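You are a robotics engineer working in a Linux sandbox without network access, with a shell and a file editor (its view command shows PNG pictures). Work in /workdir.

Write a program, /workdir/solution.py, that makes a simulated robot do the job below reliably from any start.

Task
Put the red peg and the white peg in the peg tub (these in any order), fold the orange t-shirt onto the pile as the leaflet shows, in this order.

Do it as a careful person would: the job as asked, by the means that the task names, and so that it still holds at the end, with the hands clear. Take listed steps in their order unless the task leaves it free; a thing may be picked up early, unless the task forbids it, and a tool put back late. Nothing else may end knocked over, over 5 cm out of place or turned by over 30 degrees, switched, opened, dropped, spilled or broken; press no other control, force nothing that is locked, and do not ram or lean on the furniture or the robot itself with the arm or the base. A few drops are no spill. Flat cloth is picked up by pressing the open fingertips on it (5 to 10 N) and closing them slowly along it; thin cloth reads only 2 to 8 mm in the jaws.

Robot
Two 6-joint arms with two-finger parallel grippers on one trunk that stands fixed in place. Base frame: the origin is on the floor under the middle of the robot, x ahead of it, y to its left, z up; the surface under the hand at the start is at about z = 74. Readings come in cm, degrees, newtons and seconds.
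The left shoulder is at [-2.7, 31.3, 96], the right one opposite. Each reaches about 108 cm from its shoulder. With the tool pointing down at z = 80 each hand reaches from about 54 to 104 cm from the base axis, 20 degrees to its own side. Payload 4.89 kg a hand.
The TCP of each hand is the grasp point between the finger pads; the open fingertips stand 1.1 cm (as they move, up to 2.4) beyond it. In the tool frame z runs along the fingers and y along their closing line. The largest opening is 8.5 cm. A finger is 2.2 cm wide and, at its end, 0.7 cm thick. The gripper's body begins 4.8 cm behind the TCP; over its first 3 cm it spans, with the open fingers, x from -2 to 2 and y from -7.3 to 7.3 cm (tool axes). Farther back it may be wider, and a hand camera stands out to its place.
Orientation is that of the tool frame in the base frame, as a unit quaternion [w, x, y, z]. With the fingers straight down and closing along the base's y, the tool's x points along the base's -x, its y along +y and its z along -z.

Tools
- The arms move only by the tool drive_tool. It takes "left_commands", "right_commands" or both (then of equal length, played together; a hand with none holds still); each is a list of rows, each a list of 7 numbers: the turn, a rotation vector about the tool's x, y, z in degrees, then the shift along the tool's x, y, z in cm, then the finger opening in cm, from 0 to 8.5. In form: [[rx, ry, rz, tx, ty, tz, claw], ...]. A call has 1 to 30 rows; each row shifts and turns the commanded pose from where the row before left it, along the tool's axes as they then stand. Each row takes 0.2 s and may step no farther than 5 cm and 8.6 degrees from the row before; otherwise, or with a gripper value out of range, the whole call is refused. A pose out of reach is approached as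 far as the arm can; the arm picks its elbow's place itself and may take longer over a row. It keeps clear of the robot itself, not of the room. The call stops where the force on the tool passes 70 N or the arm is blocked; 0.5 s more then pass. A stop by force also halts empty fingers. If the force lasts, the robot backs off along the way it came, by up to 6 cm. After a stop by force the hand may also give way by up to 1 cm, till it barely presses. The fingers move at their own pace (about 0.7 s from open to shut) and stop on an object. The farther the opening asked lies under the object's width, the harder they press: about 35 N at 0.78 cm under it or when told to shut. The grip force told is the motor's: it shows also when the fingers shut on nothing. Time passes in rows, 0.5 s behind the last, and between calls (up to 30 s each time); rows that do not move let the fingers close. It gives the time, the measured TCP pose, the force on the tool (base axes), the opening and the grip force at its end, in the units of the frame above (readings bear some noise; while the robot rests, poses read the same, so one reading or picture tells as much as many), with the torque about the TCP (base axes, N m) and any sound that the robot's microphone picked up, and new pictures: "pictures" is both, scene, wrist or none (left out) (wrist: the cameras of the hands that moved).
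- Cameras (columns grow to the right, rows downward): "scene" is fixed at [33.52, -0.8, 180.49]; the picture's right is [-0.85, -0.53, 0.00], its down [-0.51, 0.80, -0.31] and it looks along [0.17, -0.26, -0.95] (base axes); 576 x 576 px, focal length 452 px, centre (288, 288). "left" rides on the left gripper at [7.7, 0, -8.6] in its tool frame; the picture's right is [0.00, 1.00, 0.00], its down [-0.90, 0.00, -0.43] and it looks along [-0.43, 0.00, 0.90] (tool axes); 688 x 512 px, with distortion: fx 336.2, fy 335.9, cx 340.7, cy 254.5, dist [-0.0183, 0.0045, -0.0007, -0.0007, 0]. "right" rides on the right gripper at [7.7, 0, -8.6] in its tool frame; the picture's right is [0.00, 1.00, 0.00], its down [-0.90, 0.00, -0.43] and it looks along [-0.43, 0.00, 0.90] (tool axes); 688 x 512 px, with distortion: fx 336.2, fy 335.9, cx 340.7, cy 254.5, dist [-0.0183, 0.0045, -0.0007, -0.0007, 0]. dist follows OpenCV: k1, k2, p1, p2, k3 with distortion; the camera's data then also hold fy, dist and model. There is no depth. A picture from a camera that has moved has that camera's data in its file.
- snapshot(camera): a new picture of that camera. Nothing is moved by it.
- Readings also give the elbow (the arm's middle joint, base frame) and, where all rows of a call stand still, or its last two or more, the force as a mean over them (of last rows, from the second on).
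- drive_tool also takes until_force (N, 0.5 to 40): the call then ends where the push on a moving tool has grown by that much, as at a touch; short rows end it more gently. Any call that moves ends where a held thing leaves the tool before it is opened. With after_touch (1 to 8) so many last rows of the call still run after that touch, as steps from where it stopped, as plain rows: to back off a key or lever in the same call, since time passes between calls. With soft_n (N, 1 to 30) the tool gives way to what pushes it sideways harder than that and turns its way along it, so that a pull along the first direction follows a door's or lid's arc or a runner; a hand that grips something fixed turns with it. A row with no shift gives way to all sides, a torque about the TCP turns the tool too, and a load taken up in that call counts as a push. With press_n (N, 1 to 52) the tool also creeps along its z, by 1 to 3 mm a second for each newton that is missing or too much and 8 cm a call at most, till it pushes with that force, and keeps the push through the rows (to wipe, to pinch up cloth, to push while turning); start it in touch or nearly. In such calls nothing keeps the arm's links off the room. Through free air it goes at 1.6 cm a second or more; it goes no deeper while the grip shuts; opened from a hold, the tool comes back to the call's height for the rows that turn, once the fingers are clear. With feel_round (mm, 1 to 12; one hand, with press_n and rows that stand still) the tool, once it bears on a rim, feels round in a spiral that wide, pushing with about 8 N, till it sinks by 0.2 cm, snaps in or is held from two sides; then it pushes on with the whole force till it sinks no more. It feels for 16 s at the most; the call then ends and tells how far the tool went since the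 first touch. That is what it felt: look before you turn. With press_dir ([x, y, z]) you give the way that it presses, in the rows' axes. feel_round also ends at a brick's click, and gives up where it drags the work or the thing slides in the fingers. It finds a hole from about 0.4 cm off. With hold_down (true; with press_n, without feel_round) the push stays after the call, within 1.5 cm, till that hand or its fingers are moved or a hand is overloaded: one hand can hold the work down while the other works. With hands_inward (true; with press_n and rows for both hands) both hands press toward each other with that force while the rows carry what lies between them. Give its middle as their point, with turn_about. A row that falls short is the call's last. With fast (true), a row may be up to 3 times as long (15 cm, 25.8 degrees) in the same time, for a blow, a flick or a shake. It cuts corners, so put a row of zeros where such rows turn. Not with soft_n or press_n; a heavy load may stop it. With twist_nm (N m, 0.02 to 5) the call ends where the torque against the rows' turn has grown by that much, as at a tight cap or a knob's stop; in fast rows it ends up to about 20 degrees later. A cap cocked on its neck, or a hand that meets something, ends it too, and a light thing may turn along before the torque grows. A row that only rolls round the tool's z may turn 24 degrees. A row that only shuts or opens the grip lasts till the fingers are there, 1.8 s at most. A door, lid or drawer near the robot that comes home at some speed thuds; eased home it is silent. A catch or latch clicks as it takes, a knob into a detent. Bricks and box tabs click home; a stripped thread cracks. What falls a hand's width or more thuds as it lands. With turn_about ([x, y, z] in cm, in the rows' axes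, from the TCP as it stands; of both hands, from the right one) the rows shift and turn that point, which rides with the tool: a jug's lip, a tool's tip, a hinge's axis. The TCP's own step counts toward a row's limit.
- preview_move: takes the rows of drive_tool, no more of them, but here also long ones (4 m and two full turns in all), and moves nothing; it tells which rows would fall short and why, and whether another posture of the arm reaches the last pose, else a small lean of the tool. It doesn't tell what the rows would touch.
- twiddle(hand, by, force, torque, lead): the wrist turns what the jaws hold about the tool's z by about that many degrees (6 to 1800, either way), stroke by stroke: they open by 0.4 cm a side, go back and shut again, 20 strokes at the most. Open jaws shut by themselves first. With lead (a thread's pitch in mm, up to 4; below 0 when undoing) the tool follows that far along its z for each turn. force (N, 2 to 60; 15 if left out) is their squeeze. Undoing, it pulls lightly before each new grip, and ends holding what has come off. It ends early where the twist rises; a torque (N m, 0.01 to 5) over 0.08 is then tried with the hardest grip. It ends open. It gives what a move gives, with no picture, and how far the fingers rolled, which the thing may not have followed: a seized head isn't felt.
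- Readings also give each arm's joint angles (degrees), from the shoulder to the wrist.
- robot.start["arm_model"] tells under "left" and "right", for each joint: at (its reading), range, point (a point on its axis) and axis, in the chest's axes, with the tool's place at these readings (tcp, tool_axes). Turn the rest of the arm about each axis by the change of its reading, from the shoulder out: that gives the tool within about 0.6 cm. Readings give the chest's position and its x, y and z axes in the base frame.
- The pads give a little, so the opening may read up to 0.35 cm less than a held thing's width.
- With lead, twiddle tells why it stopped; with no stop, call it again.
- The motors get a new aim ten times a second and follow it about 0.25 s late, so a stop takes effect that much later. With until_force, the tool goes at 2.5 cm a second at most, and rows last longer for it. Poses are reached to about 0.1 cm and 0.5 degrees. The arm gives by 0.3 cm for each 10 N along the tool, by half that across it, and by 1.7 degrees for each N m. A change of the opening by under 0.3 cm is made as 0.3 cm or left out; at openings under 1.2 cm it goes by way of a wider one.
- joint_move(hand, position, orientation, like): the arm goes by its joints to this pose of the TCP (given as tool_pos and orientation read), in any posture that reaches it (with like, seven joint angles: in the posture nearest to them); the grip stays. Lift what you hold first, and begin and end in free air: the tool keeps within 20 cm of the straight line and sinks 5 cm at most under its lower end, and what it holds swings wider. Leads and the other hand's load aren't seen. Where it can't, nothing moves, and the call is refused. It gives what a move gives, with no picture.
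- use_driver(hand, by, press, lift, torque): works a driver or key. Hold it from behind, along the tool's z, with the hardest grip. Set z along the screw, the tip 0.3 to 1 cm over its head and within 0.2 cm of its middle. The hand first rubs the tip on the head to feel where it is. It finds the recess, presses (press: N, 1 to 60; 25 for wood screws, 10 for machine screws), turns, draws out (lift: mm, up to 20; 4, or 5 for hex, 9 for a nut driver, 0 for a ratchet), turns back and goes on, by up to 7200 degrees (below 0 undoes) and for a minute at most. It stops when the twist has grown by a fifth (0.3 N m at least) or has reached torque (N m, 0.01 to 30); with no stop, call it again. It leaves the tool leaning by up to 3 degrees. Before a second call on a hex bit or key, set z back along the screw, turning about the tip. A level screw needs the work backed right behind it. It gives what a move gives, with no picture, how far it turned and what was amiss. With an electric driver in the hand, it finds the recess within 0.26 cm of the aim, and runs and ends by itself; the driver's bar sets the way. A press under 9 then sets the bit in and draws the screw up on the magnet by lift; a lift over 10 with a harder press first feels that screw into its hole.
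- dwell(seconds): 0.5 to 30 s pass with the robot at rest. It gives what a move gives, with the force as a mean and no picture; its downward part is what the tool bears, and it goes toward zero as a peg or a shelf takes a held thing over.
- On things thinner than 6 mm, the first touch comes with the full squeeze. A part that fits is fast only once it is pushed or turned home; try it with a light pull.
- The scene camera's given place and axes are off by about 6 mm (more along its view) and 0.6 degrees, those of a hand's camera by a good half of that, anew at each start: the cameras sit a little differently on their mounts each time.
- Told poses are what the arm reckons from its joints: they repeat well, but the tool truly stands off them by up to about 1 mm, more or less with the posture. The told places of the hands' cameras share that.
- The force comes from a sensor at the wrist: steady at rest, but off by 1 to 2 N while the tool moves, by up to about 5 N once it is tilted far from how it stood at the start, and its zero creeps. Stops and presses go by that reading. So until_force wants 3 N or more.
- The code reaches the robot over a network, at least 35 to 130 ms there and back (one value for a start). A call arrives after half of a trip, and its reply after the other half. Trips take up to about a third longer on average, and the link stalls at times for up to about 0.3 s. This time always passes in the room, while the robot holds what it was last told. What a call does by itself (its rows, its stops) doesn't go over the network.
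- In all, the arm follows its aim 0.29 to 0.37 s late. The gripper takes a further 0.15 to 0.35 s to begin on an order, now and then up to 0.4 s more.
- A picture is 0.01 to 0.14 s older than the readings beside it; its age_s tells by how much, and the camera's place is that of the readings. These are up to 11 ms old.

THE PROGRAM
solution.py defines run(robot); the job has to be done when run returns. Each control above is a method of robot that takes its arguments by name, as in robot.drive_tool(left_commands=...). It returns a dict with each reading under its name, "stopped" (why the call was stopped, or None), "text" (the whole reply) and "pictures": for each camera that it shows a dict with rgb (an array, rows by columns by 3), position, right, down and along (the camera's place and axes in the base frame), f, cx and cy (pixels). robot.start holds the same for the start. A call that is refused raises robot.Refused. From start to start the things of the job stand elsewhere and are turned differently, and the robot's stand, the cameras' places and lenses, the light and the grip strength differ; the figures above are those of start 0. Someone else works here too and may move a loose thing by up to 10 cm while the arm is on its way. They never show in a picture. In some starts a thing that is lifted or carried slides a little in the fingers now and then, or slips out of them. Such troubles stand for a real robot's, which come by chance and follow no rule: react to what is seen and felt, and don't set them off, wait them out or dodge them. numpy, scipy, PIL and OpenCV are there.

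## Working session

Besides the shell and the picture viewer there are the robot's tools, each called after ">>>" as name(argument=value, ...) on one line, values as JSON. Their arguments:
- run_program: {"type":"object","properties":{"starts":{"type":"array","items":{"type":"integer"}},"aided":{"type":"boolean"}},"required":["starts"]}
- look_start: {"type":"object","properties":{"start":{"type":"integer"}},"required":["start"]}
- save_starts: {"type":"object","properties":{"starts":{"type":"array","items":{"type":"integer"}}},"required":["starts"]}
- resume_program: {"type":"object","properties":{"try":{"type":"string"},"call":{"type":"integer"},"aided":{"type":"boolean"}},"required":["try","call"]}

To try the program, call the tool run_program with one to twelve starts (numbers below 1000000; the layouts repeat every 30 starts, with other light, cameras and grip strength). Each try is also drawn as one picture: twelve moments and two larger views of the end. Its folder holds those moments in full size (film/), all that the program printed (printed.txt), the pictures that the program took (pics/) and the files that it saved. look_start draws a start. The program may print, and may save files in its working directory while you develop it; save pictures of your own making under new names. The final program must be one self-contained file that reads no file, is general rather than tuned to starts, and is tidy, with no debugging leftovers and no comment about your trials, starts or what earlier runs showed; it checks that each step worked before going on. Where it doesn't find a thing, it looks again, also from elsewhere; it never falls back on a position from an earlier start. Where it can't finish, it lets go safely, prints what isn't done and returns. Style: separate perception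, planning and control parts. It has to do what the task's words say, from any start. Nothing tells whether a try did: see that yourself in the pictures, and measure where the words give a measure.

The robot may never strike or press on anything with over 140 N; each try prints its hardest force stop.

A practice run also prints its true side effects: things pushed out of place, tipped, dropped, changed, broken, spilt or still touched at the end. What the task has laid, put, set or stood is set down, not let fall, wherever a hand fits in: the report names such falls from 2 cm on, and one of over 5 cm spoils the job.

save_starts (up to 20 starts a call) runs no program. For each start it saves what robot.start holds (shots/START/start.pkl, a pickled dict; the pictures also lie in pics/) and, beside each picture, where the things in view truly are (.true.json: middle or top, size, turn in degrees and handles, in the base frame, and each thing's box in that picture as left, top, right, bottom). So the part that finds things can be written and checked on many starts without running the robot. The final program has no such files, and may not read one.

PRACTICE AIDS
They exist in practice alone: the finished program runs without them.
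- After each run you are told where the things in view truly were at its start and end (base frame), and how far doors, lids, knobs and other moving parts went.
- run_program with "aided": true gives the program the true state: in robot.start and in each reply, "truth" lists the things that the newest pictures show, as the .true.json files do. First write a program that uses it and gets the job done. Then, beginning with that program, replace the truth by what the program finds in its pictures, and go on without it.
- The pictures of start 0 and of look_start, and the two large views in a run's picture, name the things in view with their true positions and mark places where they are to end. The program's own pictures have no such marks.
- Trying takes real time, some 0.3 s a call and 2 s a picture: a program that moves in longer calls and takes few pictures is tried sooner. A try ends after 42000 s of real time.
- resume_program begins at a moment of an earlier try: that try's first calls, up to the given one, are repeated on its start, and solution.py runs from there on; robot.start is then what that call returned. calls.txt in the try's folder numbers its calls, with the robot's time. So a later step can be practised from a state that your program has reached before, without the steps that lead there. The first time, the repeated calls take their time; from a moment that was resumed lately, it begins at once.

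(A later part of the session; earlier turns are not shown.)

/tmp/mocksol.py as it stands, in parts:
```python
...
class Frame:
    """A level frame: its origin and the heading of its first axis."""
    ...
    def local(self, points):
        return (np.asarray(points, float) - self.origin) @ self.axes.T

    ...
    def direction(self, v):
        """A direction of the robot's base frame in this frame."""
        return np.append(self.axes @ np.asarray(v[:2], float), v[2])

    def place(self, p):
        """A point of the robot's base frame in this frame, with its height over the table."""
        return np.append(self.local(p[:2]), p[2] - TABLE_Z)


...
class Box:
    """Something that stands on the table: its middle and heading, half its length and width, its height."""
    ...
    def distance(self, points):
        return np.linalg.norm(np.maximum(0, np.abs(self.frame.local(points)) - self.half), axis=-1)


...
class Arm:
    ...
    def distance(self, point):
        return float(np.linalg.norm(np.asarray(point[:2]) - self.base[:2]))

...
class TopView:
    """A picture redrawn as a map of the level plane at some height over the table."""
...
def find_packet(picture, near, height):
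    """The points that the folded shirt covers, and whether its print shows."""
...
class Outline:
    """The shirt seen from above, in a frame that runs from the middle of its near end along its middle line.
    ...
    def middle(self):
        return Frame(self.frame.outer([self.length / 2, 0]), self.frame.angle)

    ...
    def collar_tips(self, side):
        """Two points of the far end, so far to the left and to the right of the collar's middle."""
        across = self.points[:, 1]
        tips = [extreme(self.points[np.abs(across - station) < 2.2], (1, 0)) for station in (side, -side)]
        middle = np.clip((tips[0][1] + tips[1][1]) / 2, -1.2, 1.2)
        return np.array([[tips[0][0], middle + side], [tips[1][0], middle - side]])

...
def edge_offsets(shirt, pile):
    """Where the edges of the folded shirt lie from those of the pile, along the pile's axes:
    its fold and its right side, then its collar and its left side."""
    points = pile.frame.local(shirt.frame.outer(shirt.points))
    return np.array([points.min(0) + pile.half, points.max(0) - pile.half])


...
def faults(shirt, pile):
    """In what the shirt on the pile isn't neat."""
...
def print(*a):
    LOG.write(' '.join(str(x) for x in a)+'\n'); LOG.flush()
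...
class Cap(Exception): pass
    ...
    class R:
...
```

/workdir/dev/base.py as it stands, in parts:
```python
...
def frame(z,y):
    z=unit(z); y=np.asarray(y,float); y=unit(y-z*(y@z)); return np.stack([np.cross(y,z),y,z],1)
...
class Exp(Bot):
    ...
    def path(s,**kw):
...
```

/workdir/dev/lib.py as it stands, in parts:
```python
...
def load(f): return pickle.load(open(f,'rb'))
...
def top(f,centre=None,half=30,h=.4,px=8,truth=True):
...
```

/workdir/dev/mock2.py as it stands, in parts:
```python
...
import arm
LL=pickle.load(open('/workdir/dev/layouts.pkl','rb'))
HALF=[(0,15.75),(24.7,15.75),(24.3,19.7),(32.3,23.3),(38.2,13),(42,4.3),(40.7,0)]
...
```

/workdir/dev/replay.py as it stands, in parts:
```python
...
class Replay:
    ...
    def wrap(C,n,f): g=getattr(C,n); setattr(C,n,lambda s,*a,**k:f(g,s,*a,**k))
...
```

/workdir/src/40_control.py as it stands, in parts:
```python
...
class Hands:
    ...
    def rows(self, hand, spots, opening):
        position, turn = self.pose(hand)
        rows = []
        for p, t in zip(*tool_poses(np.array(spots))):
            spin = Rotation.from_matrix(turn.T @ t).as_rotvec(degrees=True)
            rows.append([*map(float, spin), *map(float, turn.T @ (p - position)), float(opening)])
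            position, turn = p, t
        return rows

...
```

View /workdir/pics/fail022b.png

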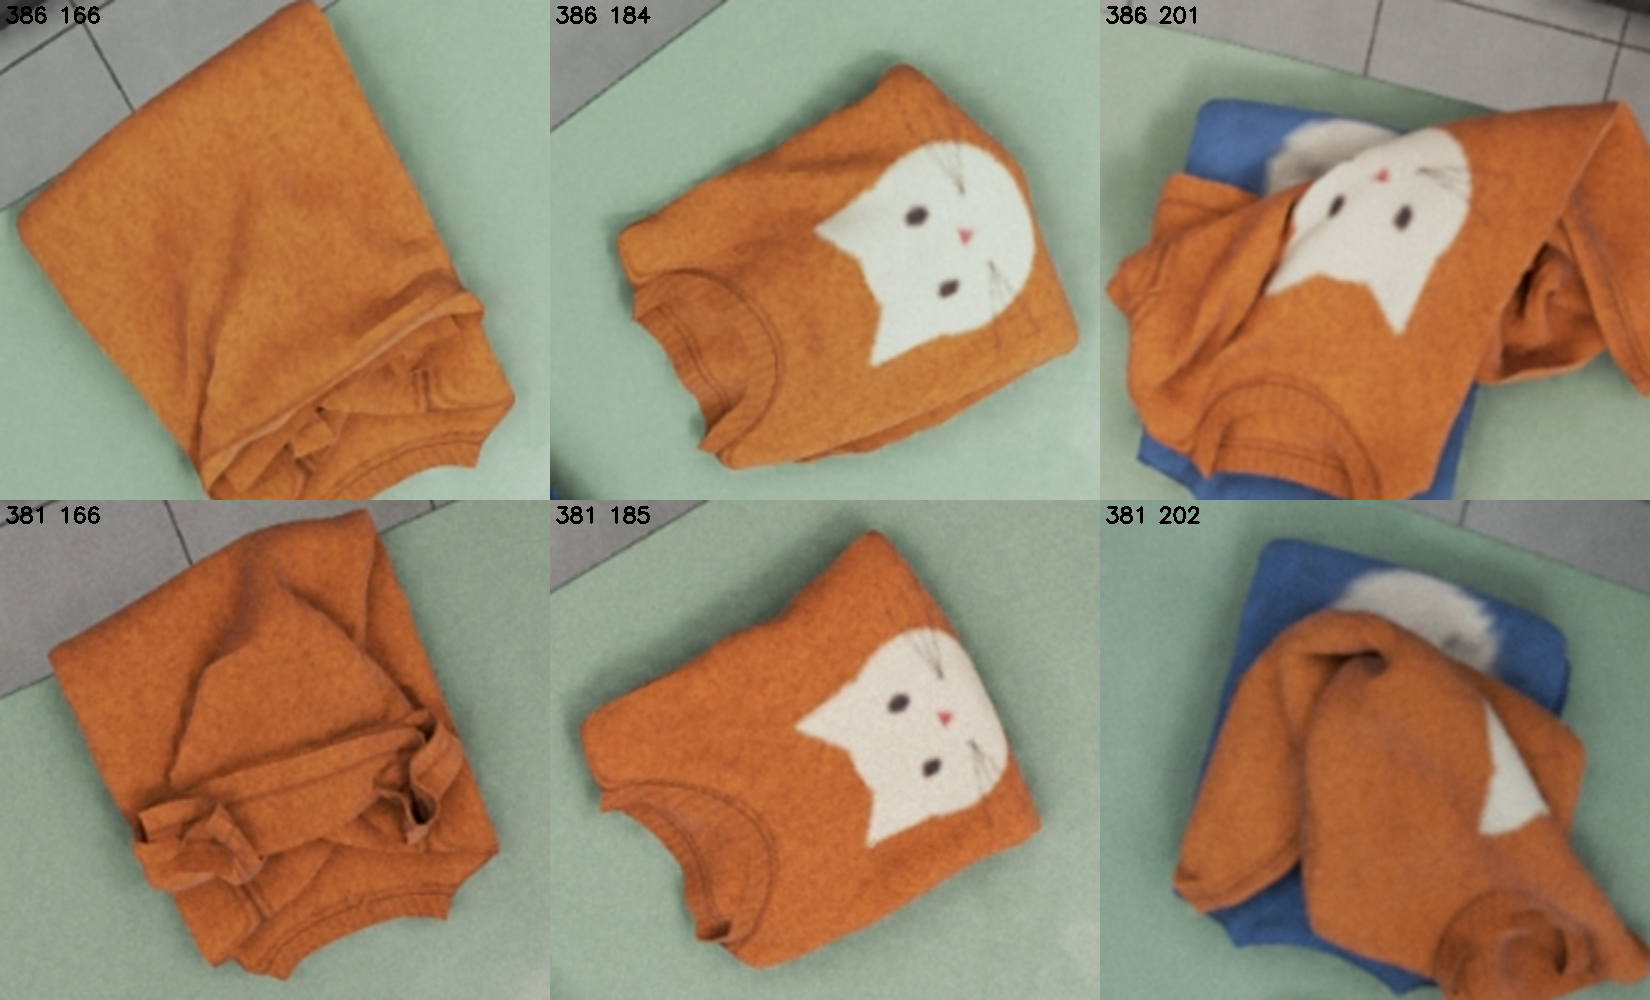

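```bash
cd /workdir; pkill -f xargs; pkill -f dev/replay.py; cat > dev/meas.py <<'EOF'
from lib import *
import json
LL=pickle.load(open('/workdir/dev/layouts.pkl','rb')); R=lambda x:np.round(np.asarray(x,float),1).tolist()
def getpic(f,F):
    p=json.load(open(f[:-3]+'json')); p['rgb']=cv2.imread(f)[...,::-1].copy()
    p.update({a:F.direction(p[a]) for a in('right','down','along')},position=F.place(p['position']),on_hand=True); return p
rows=[]
for d in sorted(glob.glob(f'/workdir/runs/{sys.argv[1]}_start*')):
    s=int(d[-3:]); l=LL[s%30]; F=Frame(l['u']*l['a0']+l['v']*l['b0'],l['th']); T=l['T']['pile']
    pile=Box(Frame(F.local(T['centre'][:2]),wrap(T['yaw']+90-F.angle,180)),np.array([11.45,9.45]),4.2); ims=[]; print('==',s)
    for f in sorted(glob.glob(d+'/pics/*t.png'))[-24:]:
        p=getpic(f,F)
        if p['position'][2]<28: continue
        r=find_packet(p,np.array([18,12]),1.3)
        if r is None: continue
        on=pile.distance(r[0].mean(0))==0
        if on: r=find_packet(p,pile.frame.origin,5.5)
        pts,up=r
        try:
            c=pts.mean(0); ang=pile.frame.angle if on else 0 if not up else 90
            o=Outline(pts,ang,19)
        except Trouble: continue
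        if o.length>30 or o.width>24: continue
        print('  ',os.path.basename(f),'up',int(up),'on',int(on),R(o.middle.origin),R(o.frame.angle-pile.frame.angle*on),'size',R(np.ptp(o.points,axis=0)),*(['edges',R(edge_offsets(o,pile)),'tips',R(o.collar_tips(6.1)[:,0]),faults(o,pile)] if on else ['near a',R(o.frame.origin[0])]))
        v=top.__globals__; old=v['PIXEL']; v['PIXEL']=1/9; V_=TopView(dict(p,on_hand=False),o.middle.origin,15,5.5 if on else 1.3); v['PIXEL']=old
        im=np.uint8(np.clip(V_.rgb,0,1)*255)[...,::-1].copy(); cv2.putText(im,f'{s} {os.path.basename(f)[:3]}',(4,16),0,.5,(0,0,0),2); ims.append(im)
    ims=ims[-6:]; rows.append(np.hstack(ims+[np.zeros_like(ims[0])]*(6-len(ims))))
for k in range(0,len(rows),4): cv2.imwrite(f'/workdir/pics/stages{sys.argv[1]}_{k//4}.png',np.vstack(rows[k:k+4]))
EOF
time dev/py dev/meas.py 022
```

```text
== 361
   057_right.png up 0 on 0 [41.8, -4.8] -14.3 size [12.3, 15.7] near a 35.8
   061_right.png up 0 on 0 [43.4, -5.3] -14.0 size [12.2, 15.3] near a 37.5
   064_left.png up 0 on 0 [17.6, 29.7] -36.4 size [23.9, 17.3] near a 8.4
   068_right.png up 0 on 0 [16.7, 30.6] -32.1 size [23.9, 19.1] near a 6.8
   177_left.png up 0 on 0 [11.4, 11.5] -4.0 size [23.2, 19.5] near a -0.1
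   184_left.png up 0 on 0 [11.4, 11.5] -4.0 size [23.2, 19.5] near a -0.1
   202_right.png up 1 on 1 [11.6, -9.5] 5.1 size [21.3, 19.0] edges [[-1.8, -0.2], [-3.2, 0.6]] tips [18.9, 20.8] ['its edges are off those of the pile']
   211_right.png up 1 on 1 [11.8, -9.5] 5.4 size [21.6, 19.0] edges [[-1.8, -0.2], [-2.8, 0.6]] tips [19.6, 21.1] ['its edges are off those of the pile']
   220_right.png up 1 on 1 [11.8, -9.6] 5.5 size [21.6, 19.0] edges [[-1.8, -0.2], [-2.8, 0.6]] tips [19.6, 21.1] ['its edges are off those of the pile']
   229_right.png up 1 on 1 [12.0, -9.5] 5.4 size [21.6, 19.1] edges [[-1.6, -0.2], [-2.6, 0.6]] tips [19.6, 21.1] ['its edges are off those of the pile']
== 363
   064_left.png up 0 on 0 [20.3, 29.7] -38.6 size [23.3, 17.7] near a 11.5
   068_right.png up 0 on 0 [20.7, 30.0] -36.8 size [23.5, 18.4] near a 11.6
   173_left.png up 0 on 0 [8.9, 14.0] 4.4 size [23.5, 19.4] near a -2.7
   179_left.png up 0 on 0 [8.8, 13.9] 4.3 size [23.3, 19.4] near a -2.7
   199_right.png up 1 on 1 [15.6, -9.6] 1.8 size [22.0, 19.5] edges [[-0.5, -0.0], [-1.1, 0.8]] tips [19.9, 21.2] []
   208_right.png up 1 on 1 [15.6, -9.6] 1.9 size [21.9, 19.5] edges [[-0.5, -0.0], [-1.1, 0.8]] tips [20.1, 21.2] []
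   216_right.png up 1 on 1 [16.0, -9.6] 1.2 size [22.8, 19.6] edges [[-0.5, -0.0], [-0.3, 0.8]] tips [20.4, 22.0] []
== 366
   064_left.png up 0 on 0 [15.9, 27.9] -52.7 size [23.7, 16.7] near a 8.9
   068_right.png up 0 on 0 [16.0, 27.4] -52.8 size [24.1, 17.0] near a 9.0
   157_left.png up 0 on 0 [16.8, 23.9] -0.6 size [23.6, 19.1] near a 5.0
   164_left.png up 0 on 0 [16.8, 23.9] -0.6 size [23.6, 19.1] near a 5.0
   181_right.png up 1 on 0 [30.1, 20.3] 107.6 size [21.5, 19.2] near a 33.3
   198_right.png up 1 on 1 [14.5, -10.1] 0.3 size [22.1, 19.3] edges [[-0.9, -0.2], [-1.7, 0.2]] tips [21.9, 21.4] []
   207_right.png up 1 on 1 [14.9, -10.0] 0.1 size [22.6, 19.4] edges [[-0.7, -0.2], [-1.0, 0.2]] tips [22.3, 21.8] []
== 368
   064_left.png up 0 on 0 [15.7, 24.0] -38.0 size [24.0, 16.5] near a 6.6
   068_right.png up 0 on 0 [16.2, 23.6] -34.0 size [23.6, 17.0] near a 6.8
   159_left.png up 0 on 0 [17.0, 27.0] -4.3 size [24.8, 19.5] near a 4.8
   166_left.png up 0 on 0 [17.0, 27.0] -4.4 size [24.8, 19.5] near a 4.8
   185_left.png up 1 on 0 [13.5, 23.1] 92.1 size [22.0, 19.7] near a 13.9
   202_right.png up 1 on 1 [14.2, -9.9] -0.2 size [21.9, 19.7] edges [[0.1, -0.3], [-0.9, 0.5]] tips [21.6, 21.5] []
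== 371
   057_right.png up 0 on 0 [39.7, -8.7] -23.6 size [12.9, 16.4] near a 33.8
   060_right.png up 0 on 0 [42.4, -8.4] -23.3 size [12.7, 15.8] near a 36.7
   064_left.png up 0 on 0 [17.5, 20.4] -56.7 size [23.3, 16.9] near a 11.4
   068_right.png up 0 on 0 [17.1, 20.6] -58.1 size [24.5, 17.2] near a 10.8
   172_left.png up 0 on 0 [12.2, 9.1] -2.0 size [23.4, 19.1] near a 0.6
   179_left.png up 0 on 0 [12.3, 9.2] -1.5 size [23.4, 19.3] near a 0.6
   199_right.png up 1 on 1 [13.4, -10.6] -3.8 size [22.3, 19.6] edges [[-2.0, -1.3], [-2.8, -0.1]] tips [20.2, 22.1] ['its edges are off those of the pile']
   208_right.png up 1 on 1 [13.8, -10.7] -3.4 size [23.0, 19.4] edges [[-2.0, -1.3], [-2.0, -0.2]] tips [21.7, 22.9] []
   216_right.png up 1 on 1 [14.1, -10.6] -3.0 size [23.2, 19.6] edges [[-2.0, -1.3], [-1.6, -0.2]] tips [21.9, 23.1] []
   225_right.png up 1 on 1 [14.2, -10.6] -3.0 size [23.4, 19.6] edges [[-2.0, -1.3], [-1.4, -0.2]] tips [22.1, 23.3] []
== 373
   064_left.png up 0 on 0 [14.5, 26.3] -50.5 size [21.3, 16.4] near a 8.0
   067_right.png up 0 on 0 [15.1, 27.0] -52.2 size [23.5, 16.5] near a 8.1
   158_right.png up 0 on 0 [14.8, 25.4] -0.6 size [23.3, 18.5] near a 3.2
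   164_right.png up 0 on 0 [14.8, 25.4] -0.7 size [23.3, 18.5] near a 3.2
   182_right.png up 1 on 0 [14.6, 26.0] 91.5 size [20.8, 18.8] near a 14.8
   198_right.png up 1 on 1 [13.0, -9.4] -0.5 size [21.0, 18.8] edges [[-0.1, 0.7], [-2.0, 0.6]] tips [20.6, 20.2] []
   207_right.png up 1 on 1 [14.1, -9.3] -0.4 size [22.2, 18.8] edges [[0.4, 0.7], [-0.3, 0.7]] tips [21.7, 21.2] []
== 376
   065_left.png up 0 on 0 [16.7, 33.3] -59.6 size [23.5, 16.4] near a 10.9
   069_right.png up 0 on 0 [16.9, 33.5] -59.2 size [24.1, 16.8] near a 11.0
   201_left.png up 0 on 0 [17.9, 24.9] -0.7 size [23.8, 17.1] near a 6.2
   207_left.png up 0 on 0 [17.9, 24.9] -0.7 size [23.8, 17.1] near a 6.2
   225_left.png up 1 on 0 [29.7, 17.5] 104.5 size [21.5, 17.4] near a 32.4
   243_right.png up 1 on 1 [13.9, -10.7] 0.3 size [23.3, 17.8] edges [[-1.8, -0.3], [-1.3, -1.4]] tips [21.4, 23.1] []
== 378
   064_left.png up 0 on 0 [19.5, 26.3] -26.5 size [22.7, 17.1] near a 9.9
   069_right.png up 0 on 0 [19.7, 27.4] -21.2 size [23.5, 19.2] near a 9.1
   172_left.png up 0 on 0 [8.1, 10.2] 1.8 size [22.8, 18.7] near a -3.2
   179_left.png up 0 on 0 [7.9, 10.2] 1.8 size [22.7, 18.7] near a -3.4
   198_right.png up 1 on 1 [14.8, -8.4] 0.2 size [21.5, 19.4] edges [[-0.5, 1.2], [-1.9, 1.7]] tips [20.2, 21.0] []
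   207_right.png up 1 on 1 [15.4, -8.7] -0.1 size [22.5, 19.6] edges [[-0.4, 0.9], [-0.8, 1.7]] tips [21.1, 22.1] []
== 381
   160_left.png up 0 on 0 [9.3, 29.4] 0.8 size [21.9, 18.3] near a -1.4
   166_left.png up 0 on 0 [9.3, 29.4] 0.6 size [21.8, 18.3] near a -1.4
   185_left.png up 1 on 0 [14.5, 22.1] 92.1 size [21.0, 18.1] near a 14.8
   202_right.png up 0 on 1 [17.4, -6.3] 45.4 size [25.1, 22.3] edges [[3.8, 1.0], [-0.6, 8.5]] tips [24.1, 18.5] ['its size is not that of the pile', 'its edges are off those of the pile', 'it is not square']
   229_right.png up 0 on 1 [15.5, -12.0] -72.8 size [29.4, 17.7] edges [[3.8, -4.4], [0.5, 3.8]] tips [26.2, 24.3] ['its size is not that of the pile', 'its edges are off those of the pile', 'it is not square']
   256_right.png up 0 on 1 [15.7, -10.0] -60.0 size [28.9, 15.3] edges [[3.5, -2.2], [0.7, 4.8]] tips [25.2, 23.5] ['its size is not that of the pile', 'its edges are off those of the pile', 'it is not square']
   283_right.png up 0 on 1 [14.3, -8.9] -28.9 size [26.3, 15.4] edges [[0.7, 1.6], [1.0, 2.8]] tips [23.3, 22.5] ['its size is not that of the pile', 'its edges are off those of the pile', 'it is not square']
== 383
   080_left.png up 0 on 0 [15.3, 37.5] -39.6 size [23.4, 16.9] near a 6.6
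   084_right.png up 0 on 0 [14.9, 38.3] -40.8 size [24.3, 18.4] near a 5.9
   175_left.png up 0 on 0 [17.0, 14.2] -2.3 size [23.4, 18.5] near a 5.5
   182_left.png up 0 on 0 [17.0, 14.3] -2.0 size [23.4, 18.6] near a 5.5
   201_right.png up 1 on 1 [12.7, -8.4] 4.1 size [21.2, 18.4] edges [[-2.1, 1.6], [-3.6, 1.7]] tips [20.7, 20.8] ['its edges are off those of the pile']
   209_right.png up 1 on 1 [12.9, -8.4] 3.1 size [21.8, 18.4] edges [[-2.0, 1.6], [-3.2, 1.4]] tips [21.3, 21.4] ['its edges are off those of the pile']
   218_right.png up 1 on 1 [13.4, -8.3] 1.8 size [21.9, 18.3] edges [[-1.6, 1.8], [-2.6, 1.4]] tips [21.7, 21.6] ['its edges are off those of the pile']
   227_right.png up 1 on 1 [13.7, -8.3] 0.8 size [22.4, 18.3] edges [[-1.6, 1.8], [-2.1, 1.3]] tips [22.2, 22.1] []
== 386
   057_right.png up 0 on 0 [37.3, -4.1] 5.5 size [12.6, 15.7] near a 31.1
   064_left.png up 0 on 0 [16.8, 29.1] -30.4 size [23.6, 16.2] near a 7.2
   068_right.png up 0 on 0 [17.1, 29.5] -26.6 size [23.5, 17.0] near a 7.0
   159_left.png up 0 on 0 [11.6, 25.6] 4.5 size [24.6, 18.5] near a -0.6
   166_left.png up 0 on 0 [11.6, 25.6] 4.5 size [24.5, 18.5] near a -0.6
   184_left.png up 1 on 0 [14.9, 20.5] 84.3 size [22.4, 18.1] near a 13.7
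== 388
   064_left.png up 0 on 0 [14.0, 25.0] -50.8 size [23.4, 16.4] near a 6.9
   068_right.png up 0 on 0 [14.0, 26.0] -50.6 size [23.7, 16.6] near a 6.7
   163_left.png up 0 on 0 [18.3, 24.7] 2.7 size [23.8, 19.0] near a 6.6
   169_left.png up 0 on 0 [18.3, 24.7] 2.7 size [23.8, 19.0] near a 6.6
   186_left.png up 1 on 0 [22.7, 16.3] 101.3 size [21.7, 18.7] near a 24.8
   204_right.png up 1 on 1 [15.0, -7.7] -6.7 size [21.3, 18.7] edges [[0.2, 1.7], [-0.7, 2.7]] tips [21.0, 20.6] ['its edges are off those of the pile']
   213_right.png up 1 on 1 [15.4, -7.7] -7.4 size [22.1, 18.7] edges [[0.3, 1.6], [-0.0, 2.9]] tips [21.5, 21.4] ['its edges are off those of the pile']
real	0m13.604s
user	0m11.322s
sys	0m1.578s
```

View /workdir/pics/stages022_0.png

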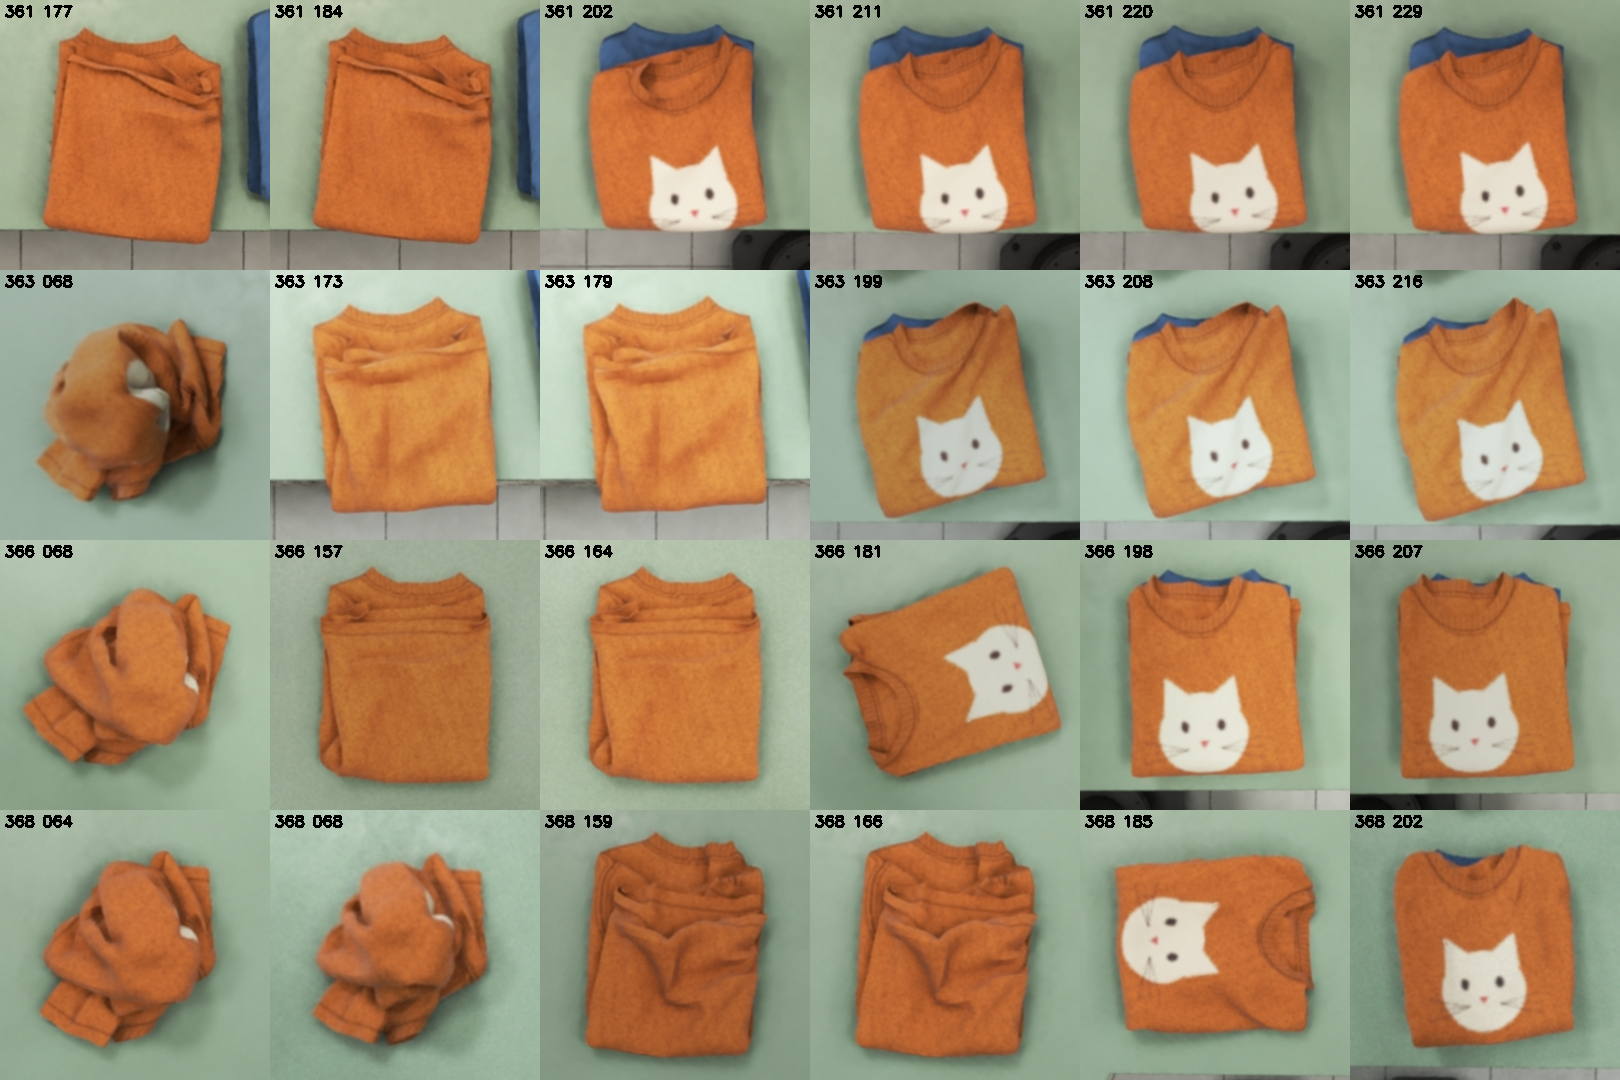

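View /workdir/pics/stages022_1.png

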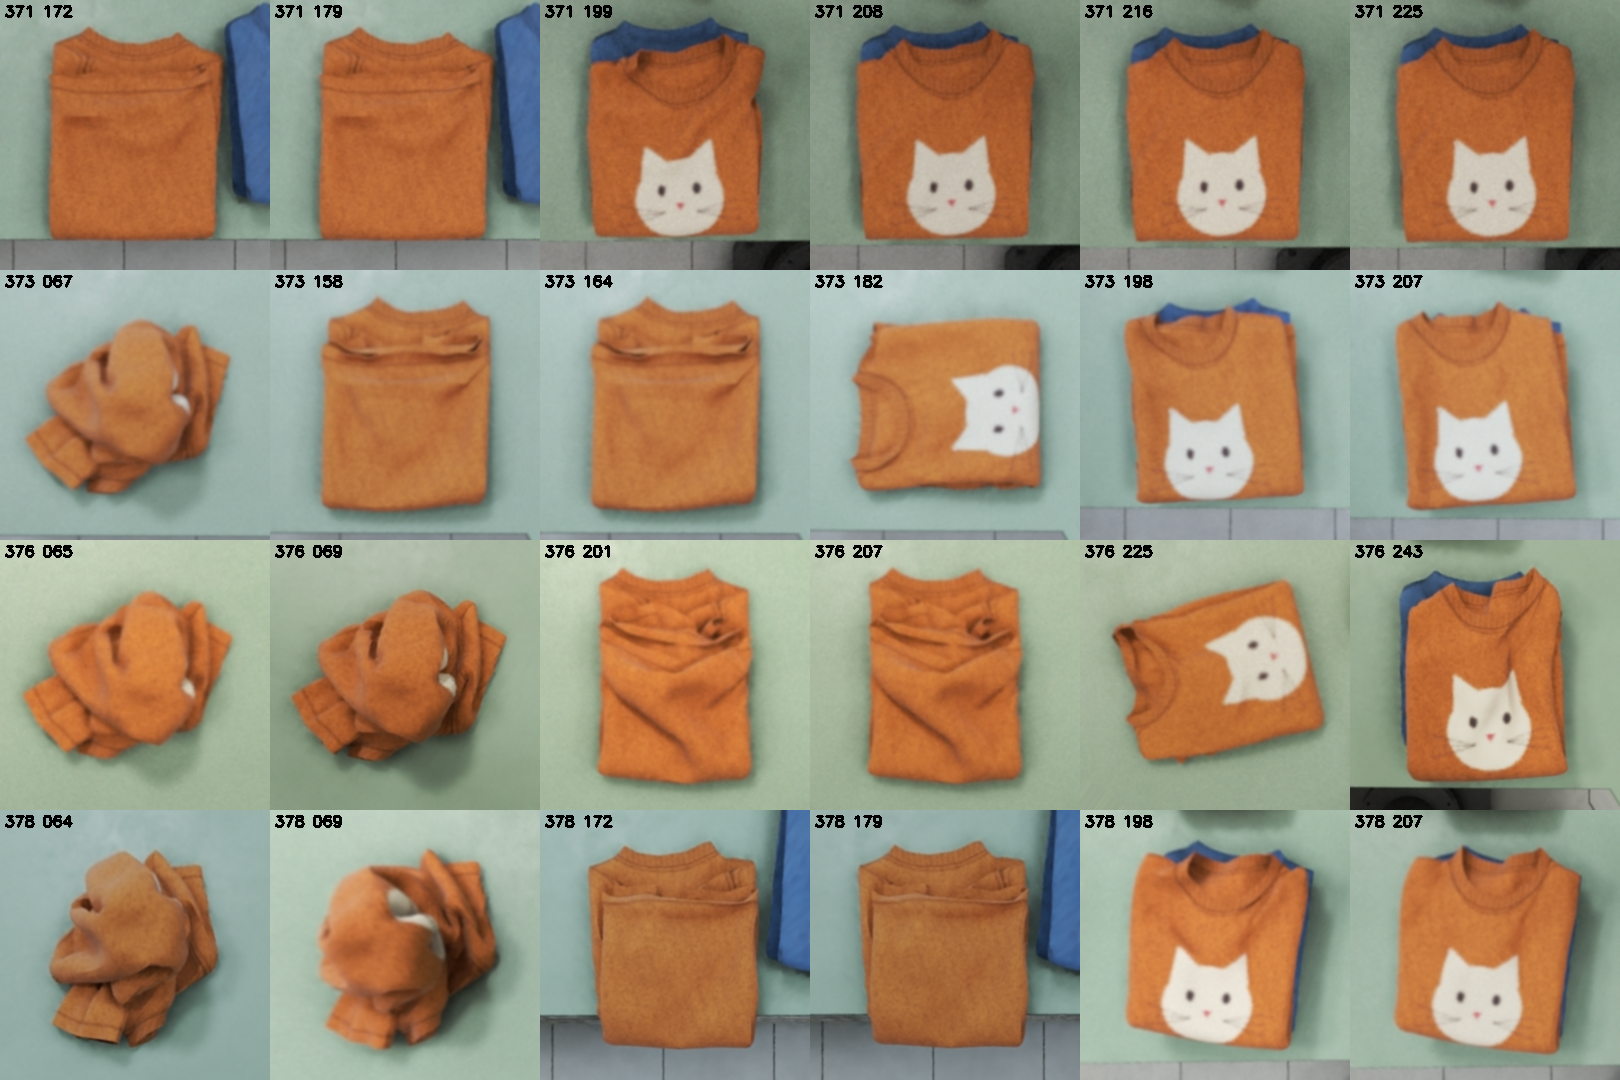

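View /workdir/pics/stages022_2.png

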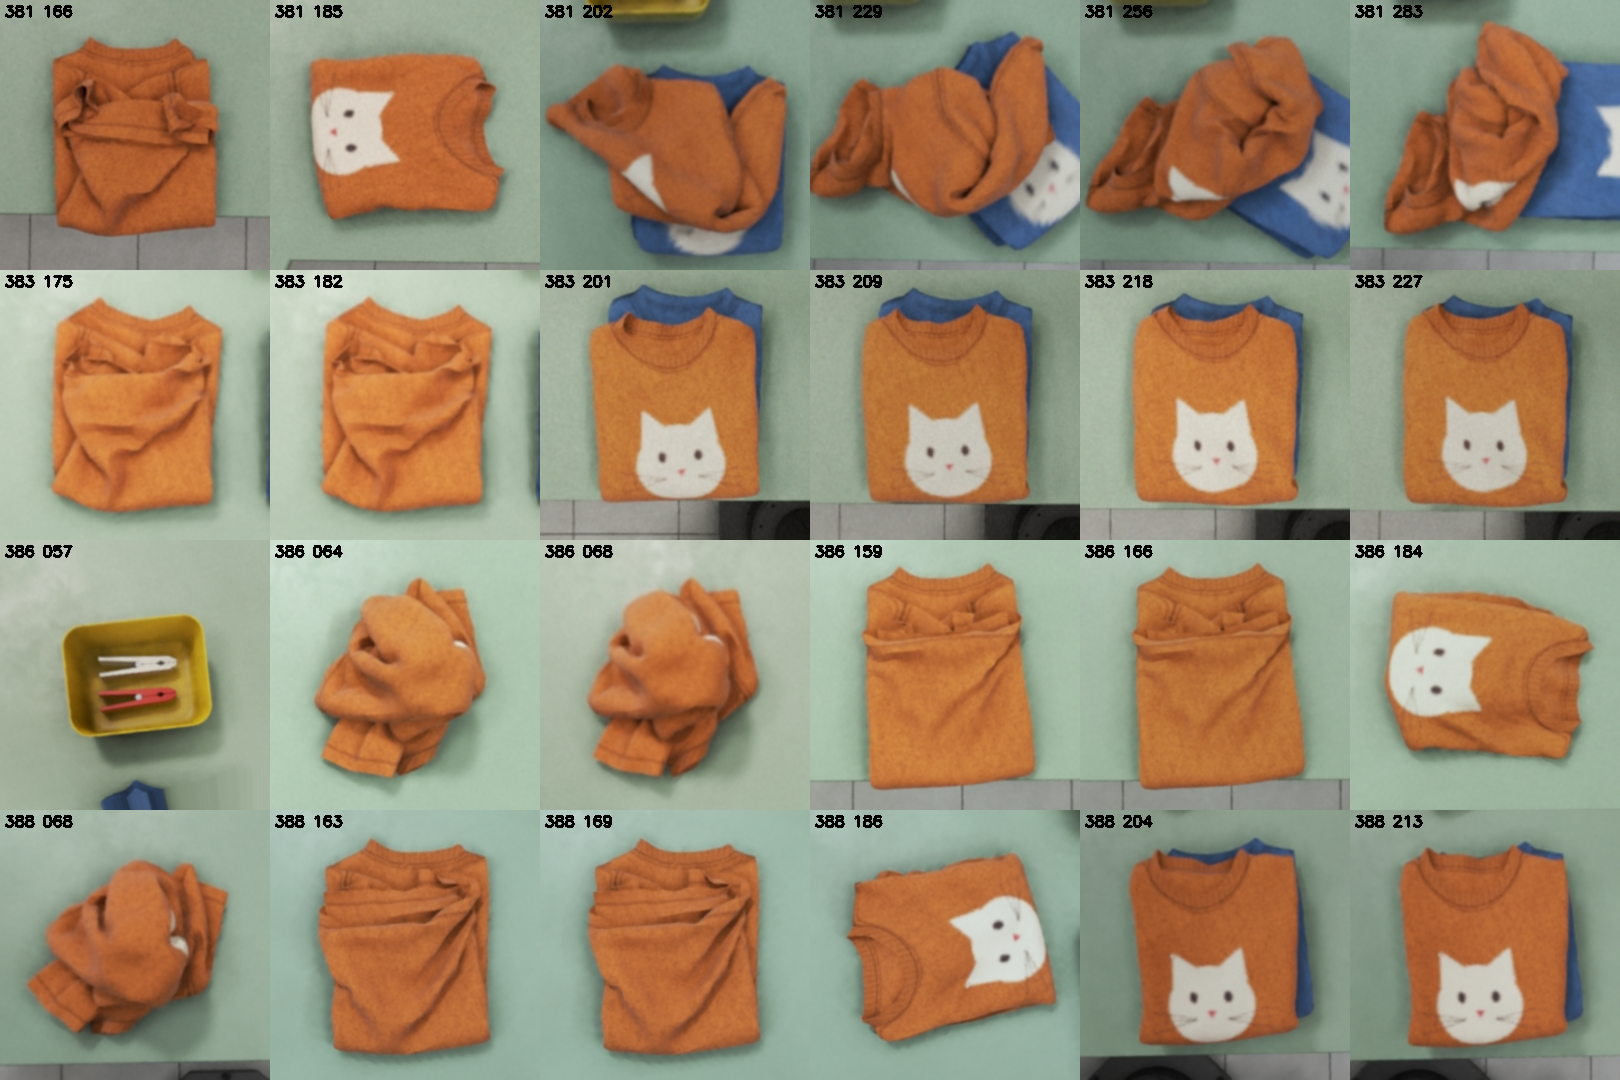

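```bash
cd /workdir; grep -h -m1 NECK runs/01[6-9]_*/log.txt | awk '{print $2}' | tr -d '[,' | sort -n | tr '\n' ' '; echo; cat > /tmp/h.py <<'EOF'
from lib import *
import json
LL=pickle.load(open('/workdir/dev/layouts.pkl','rb'))
def getpic(f,F):
    p=json.load(open(f[:-3]+'json')); p['rgb']=cv2.imread(f)[...,::-1].copy()
    p.update({a:F.direction(p[a]) for a in('right','down','along')},position=F.place(p['position']),on_hand=True); return p
rows=[]
for s,a,b in ((376,120,202),(381,80,145)):
    l=LL[s%30]; F=Frame(l['u']*l['a0']+l['v']*l['b0'],l['th']); ims=[]
    for f in sorted(glob.glob(f'/workdir/runs/022_start{s}/pics/*t.png')):
        if not a<=int(os.path.basename(f)[:3])<=b: continue
        p=getpic(f,F)
        if p['position'][2]<28: continue
        old=top.__globals__['PIXEL']; top.__globals__['PIXEL']=1/5.5; v=TopView(dict(p,on_hand=False),(22,27),28,.5); top.__globals__['PIXEL']=old
        im=np.uint8(np.clip(v.rgb,0,1)*255)[...,::-1].copy(); cv2.putText(im,f'{s} {os.path.basename(f)[:3]}',(4,16),0,.5,(0,0,0),2); ims.append(im)
    ims=ims[:6]; rows.append(np.hstack(ims+[np.zeros_like(ims[0])]*(6-len(ims))))
cv2.imwrite('/workdir/pics/hem022.png',np.vstack(rows))
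EOF
dev/py /tmp/h.py
```

```text
0.6 1.2 1.2 1.4 1.7 1.8 1.9 2.2 2.2 2.2 2.2 2.4 2.5 2.5 2.8 2.8 2.9 3.0 3.3 3.3 3.4 3.4 3.5 3.6 3.6 3.6 3.6 3.6 3.8 3.8 3.8 3.8 3.8 3.8 3.8 3.8 3.9 3.9 4.0 4.1 4.2 4.2 4.4 4.4 5.0 5.1 
```

View /workdir/pics/hem022.png

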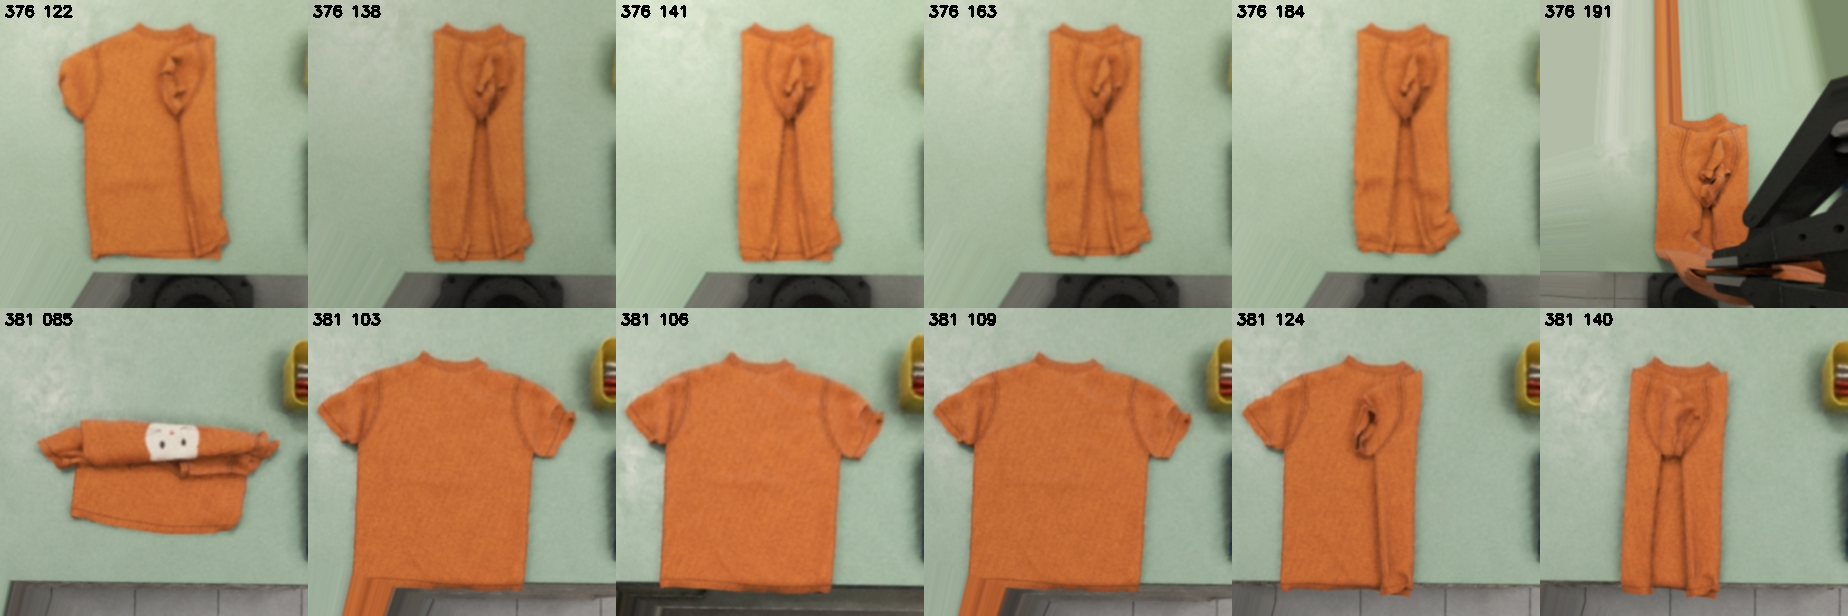

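```bash
cd /workdir; dev/py dev/meas.py 020 | grep -E "==|up 1" | cut -c1-150; grep -n "\.corner(" src/*.py; for f in runs/019_*/log.txt; do grep -m1 "MEAS s5 up True floor 4.2" $f | cut -c1-170; done
```

```text
== 330
   215_right.png up 1 on 1 [14.0, -10.2] -2.9 size [21.9, 19.1] edges [[-0.6, -0.3], [-1.3, 0.4]] tips [21.2, 21.6] []
== 333
== 335
   182_left.png up 1 on 0 [14.8, 21.0] 92.0 size [21.5, 18.2] near a 15.1
   199_right.png up 1 on 1 [15.6, -10.3] 1.0 size [22.1, 18.3] edges [[0.2, -0.1], [-0.7, -0.6]] tips [21.2, 21.6] []
== 338
   185_left.png up 1 on 0 [13.5, 22.2] 90.6 size [21.3, 18.5] near a 13.6
   202_right.png up 1 on 1 [15.4, -9.3] -5.2 size [21.9, 18.5] edges [[1.0, 0.5], [0.3, 0.9]] tips [21.2, 21.6] []
== 340
   187_left.png up 1 on 0 [15.6, 21.3] 84.6 size [22.1, 20.5] near a 14.6
   203_right.png up 1 on 1 [13.6, -9.6] 1.0 size [21.4, 20.3] edges [[-0.3, -0.3], [-1.7, 1.1]] tips [20.7, 21.1] []
== 343
   181_right.png up 1 on 0 [15.4, 28.8] 97.0 size [20.8, 18.1] near a 16.6
   198_right.png up 1 on 1 [15.7, -9.7] 0.4 size [20.3, 18.4] edges [[2.9, 0.4], [0.3, -0.2]] tips [20.1, 19.4] ['its size is not that of the pile', '
   216_right.png up 1 on 1 [15.7, -9.8] -1.8 size [20.1, 18.6] edges [[2.8, 0.2], [0.4, 0.1]] tips [19.9, 19.0] ['its size is not that of the pile', '
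   233_right.png up 1 on 1 [14.5, -9.9] -0.9 size [19.7, 18.7] edges [[2.0, 0.2], [-1.0, 0.1]] tips [19.4, 18.9] ['its size is not that of the pile']
== 345
   189_left.png up 1 on 0 [12.8, 19.3] 94.7 size [21.7, 20.3] near a 13.7
   205_right.png up 1 on 1 [15.7, -11.1] 3.3 size [22.4, 21.1] edges [[1.5, -3.1], [1.1, -0.5]] tips [22.1, 22.0] ['its edges are off those of the pil
   223_right.png up 1 on 1 [15.0, -10.6] 2.6 size [22.2, 21.3] edges [[0.9, -2.5], [0.4, 0.2]] tips [21.5, 21.9] []
== 348
   198_right.png up 1 on 1 [16.2, -8.9] 4.9 size [21.2, 19.1] edges [[1.5, 0.4], [-0.3, 1.5]] tips [20.4, 20.5] []
== 350
   205_right.png up 1 on 1 [13.4, -9.0] -0.3 size [22.4, 18.6] edges [[-0.4, 1.2], [-0.9, 0.8]] tips [22.0, 21.6] []
== 353
== 355
   225_right.png up 1 on 1 [17.1, -8.4] -1.8 size [20.6, 20.4] edges [[1.7, 0.6], [-0.8, 2.2]] tips [18.7, 20.3] []
== 358
   180_left.png up 1 on 0 [21.7, 15.4] 89.3 size [21.5, 17.9] near a 21.6
   198_right.png up 1 on 1 [15.8, -10.7] 0.0 size [22.9, 19.0] edges [[-0.1, -0.7], [-0.2, -0.7]] tips [22.0, 22.6] []
src/35_moves.py:194:    corner, closing = shirt.frame.outer(shirt.corner(side) - [0, 2.0 * side]), shirt.frame.angle + 180
MEAS s5 up True floor 4.2 at [14.0, -10.7] 1.8 off goal [-0.2, -0.5] -3.2 len 21.2 tips [[21.1, 6.2], [20.6, -6.0]] misfit 0.8 [] 
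MEAS s5 up True floor 4.2 at [13.6, -7.8] -5.6 off goal [-0.4, 1.7] -5.2 len 23.5 tips [[21.9, 5.8], [23.4, -6.4]] misfit 1.8 [] 
MEAS s5 up True floor 4.2 at [15.9, -10.5] 2.2 off goal [0.1, -0.6] -1.5 len 21.9 tips [[21.3, 6.1], [21.7, -6.1]] misfit 0.8 [] 
MEAS s5 up True floor 4.2 at [14.7, -10.1] 5.0 off goal [0.6, -0.2] 0.6 len 21.3 tips [[20.9, 6.3], [20.8, -5.9]] misfit 1.1 [] 
MEAS s5 up True floor 4.2 at [14.1, -11.2] -3.8 off goal [-1.1, 0.2] 1.6 len 21.2 tips [[20.5, 6.1], [21.1, -6.1]] misfit 1.6 [] 
MEAS s5 up True floor 4.2 at [15.0, -8.8] -0.3 off goal [-0.4, 0.4] -0.5 len 21.6 tips [[21.5, 6.4], [21.1, -5.8]] misfit 1.1 [] 
MEAS s5 up True floor 4.2 at [14.4, -11.3] 4.3 off goal [-0.1, -0.2] 3.0 len 21.3 tips [[20.7, 5.7], [21.1, -6.5]] misfit 0.8 [] 
MEAS s5 up True floor 4.2 at [15.4, -11.6] 3.1 off goal [0.2, -0.7] 3.5 len 22.5 tips [[20.2, 5.4], [22.4, -6.8]] misfit 1.8 [] 
MEAS s5 up True floor 4.2 at [15.0, -7.2] -4.5 off goal [-0.1, 0.8] -1.9 len 21.3 tips [[20.7, 6.2], [21.1, -6.0]] misfit 1.0 [] 
MEAS s5 up True floor 4.2 at [16.0, -10.5] 2.4 off goal [0.6, 0.1] -0.9 len 20.5 tips [[19.3, 6.1], [20.4, -6.1]] misfit 1.6 [] 
```

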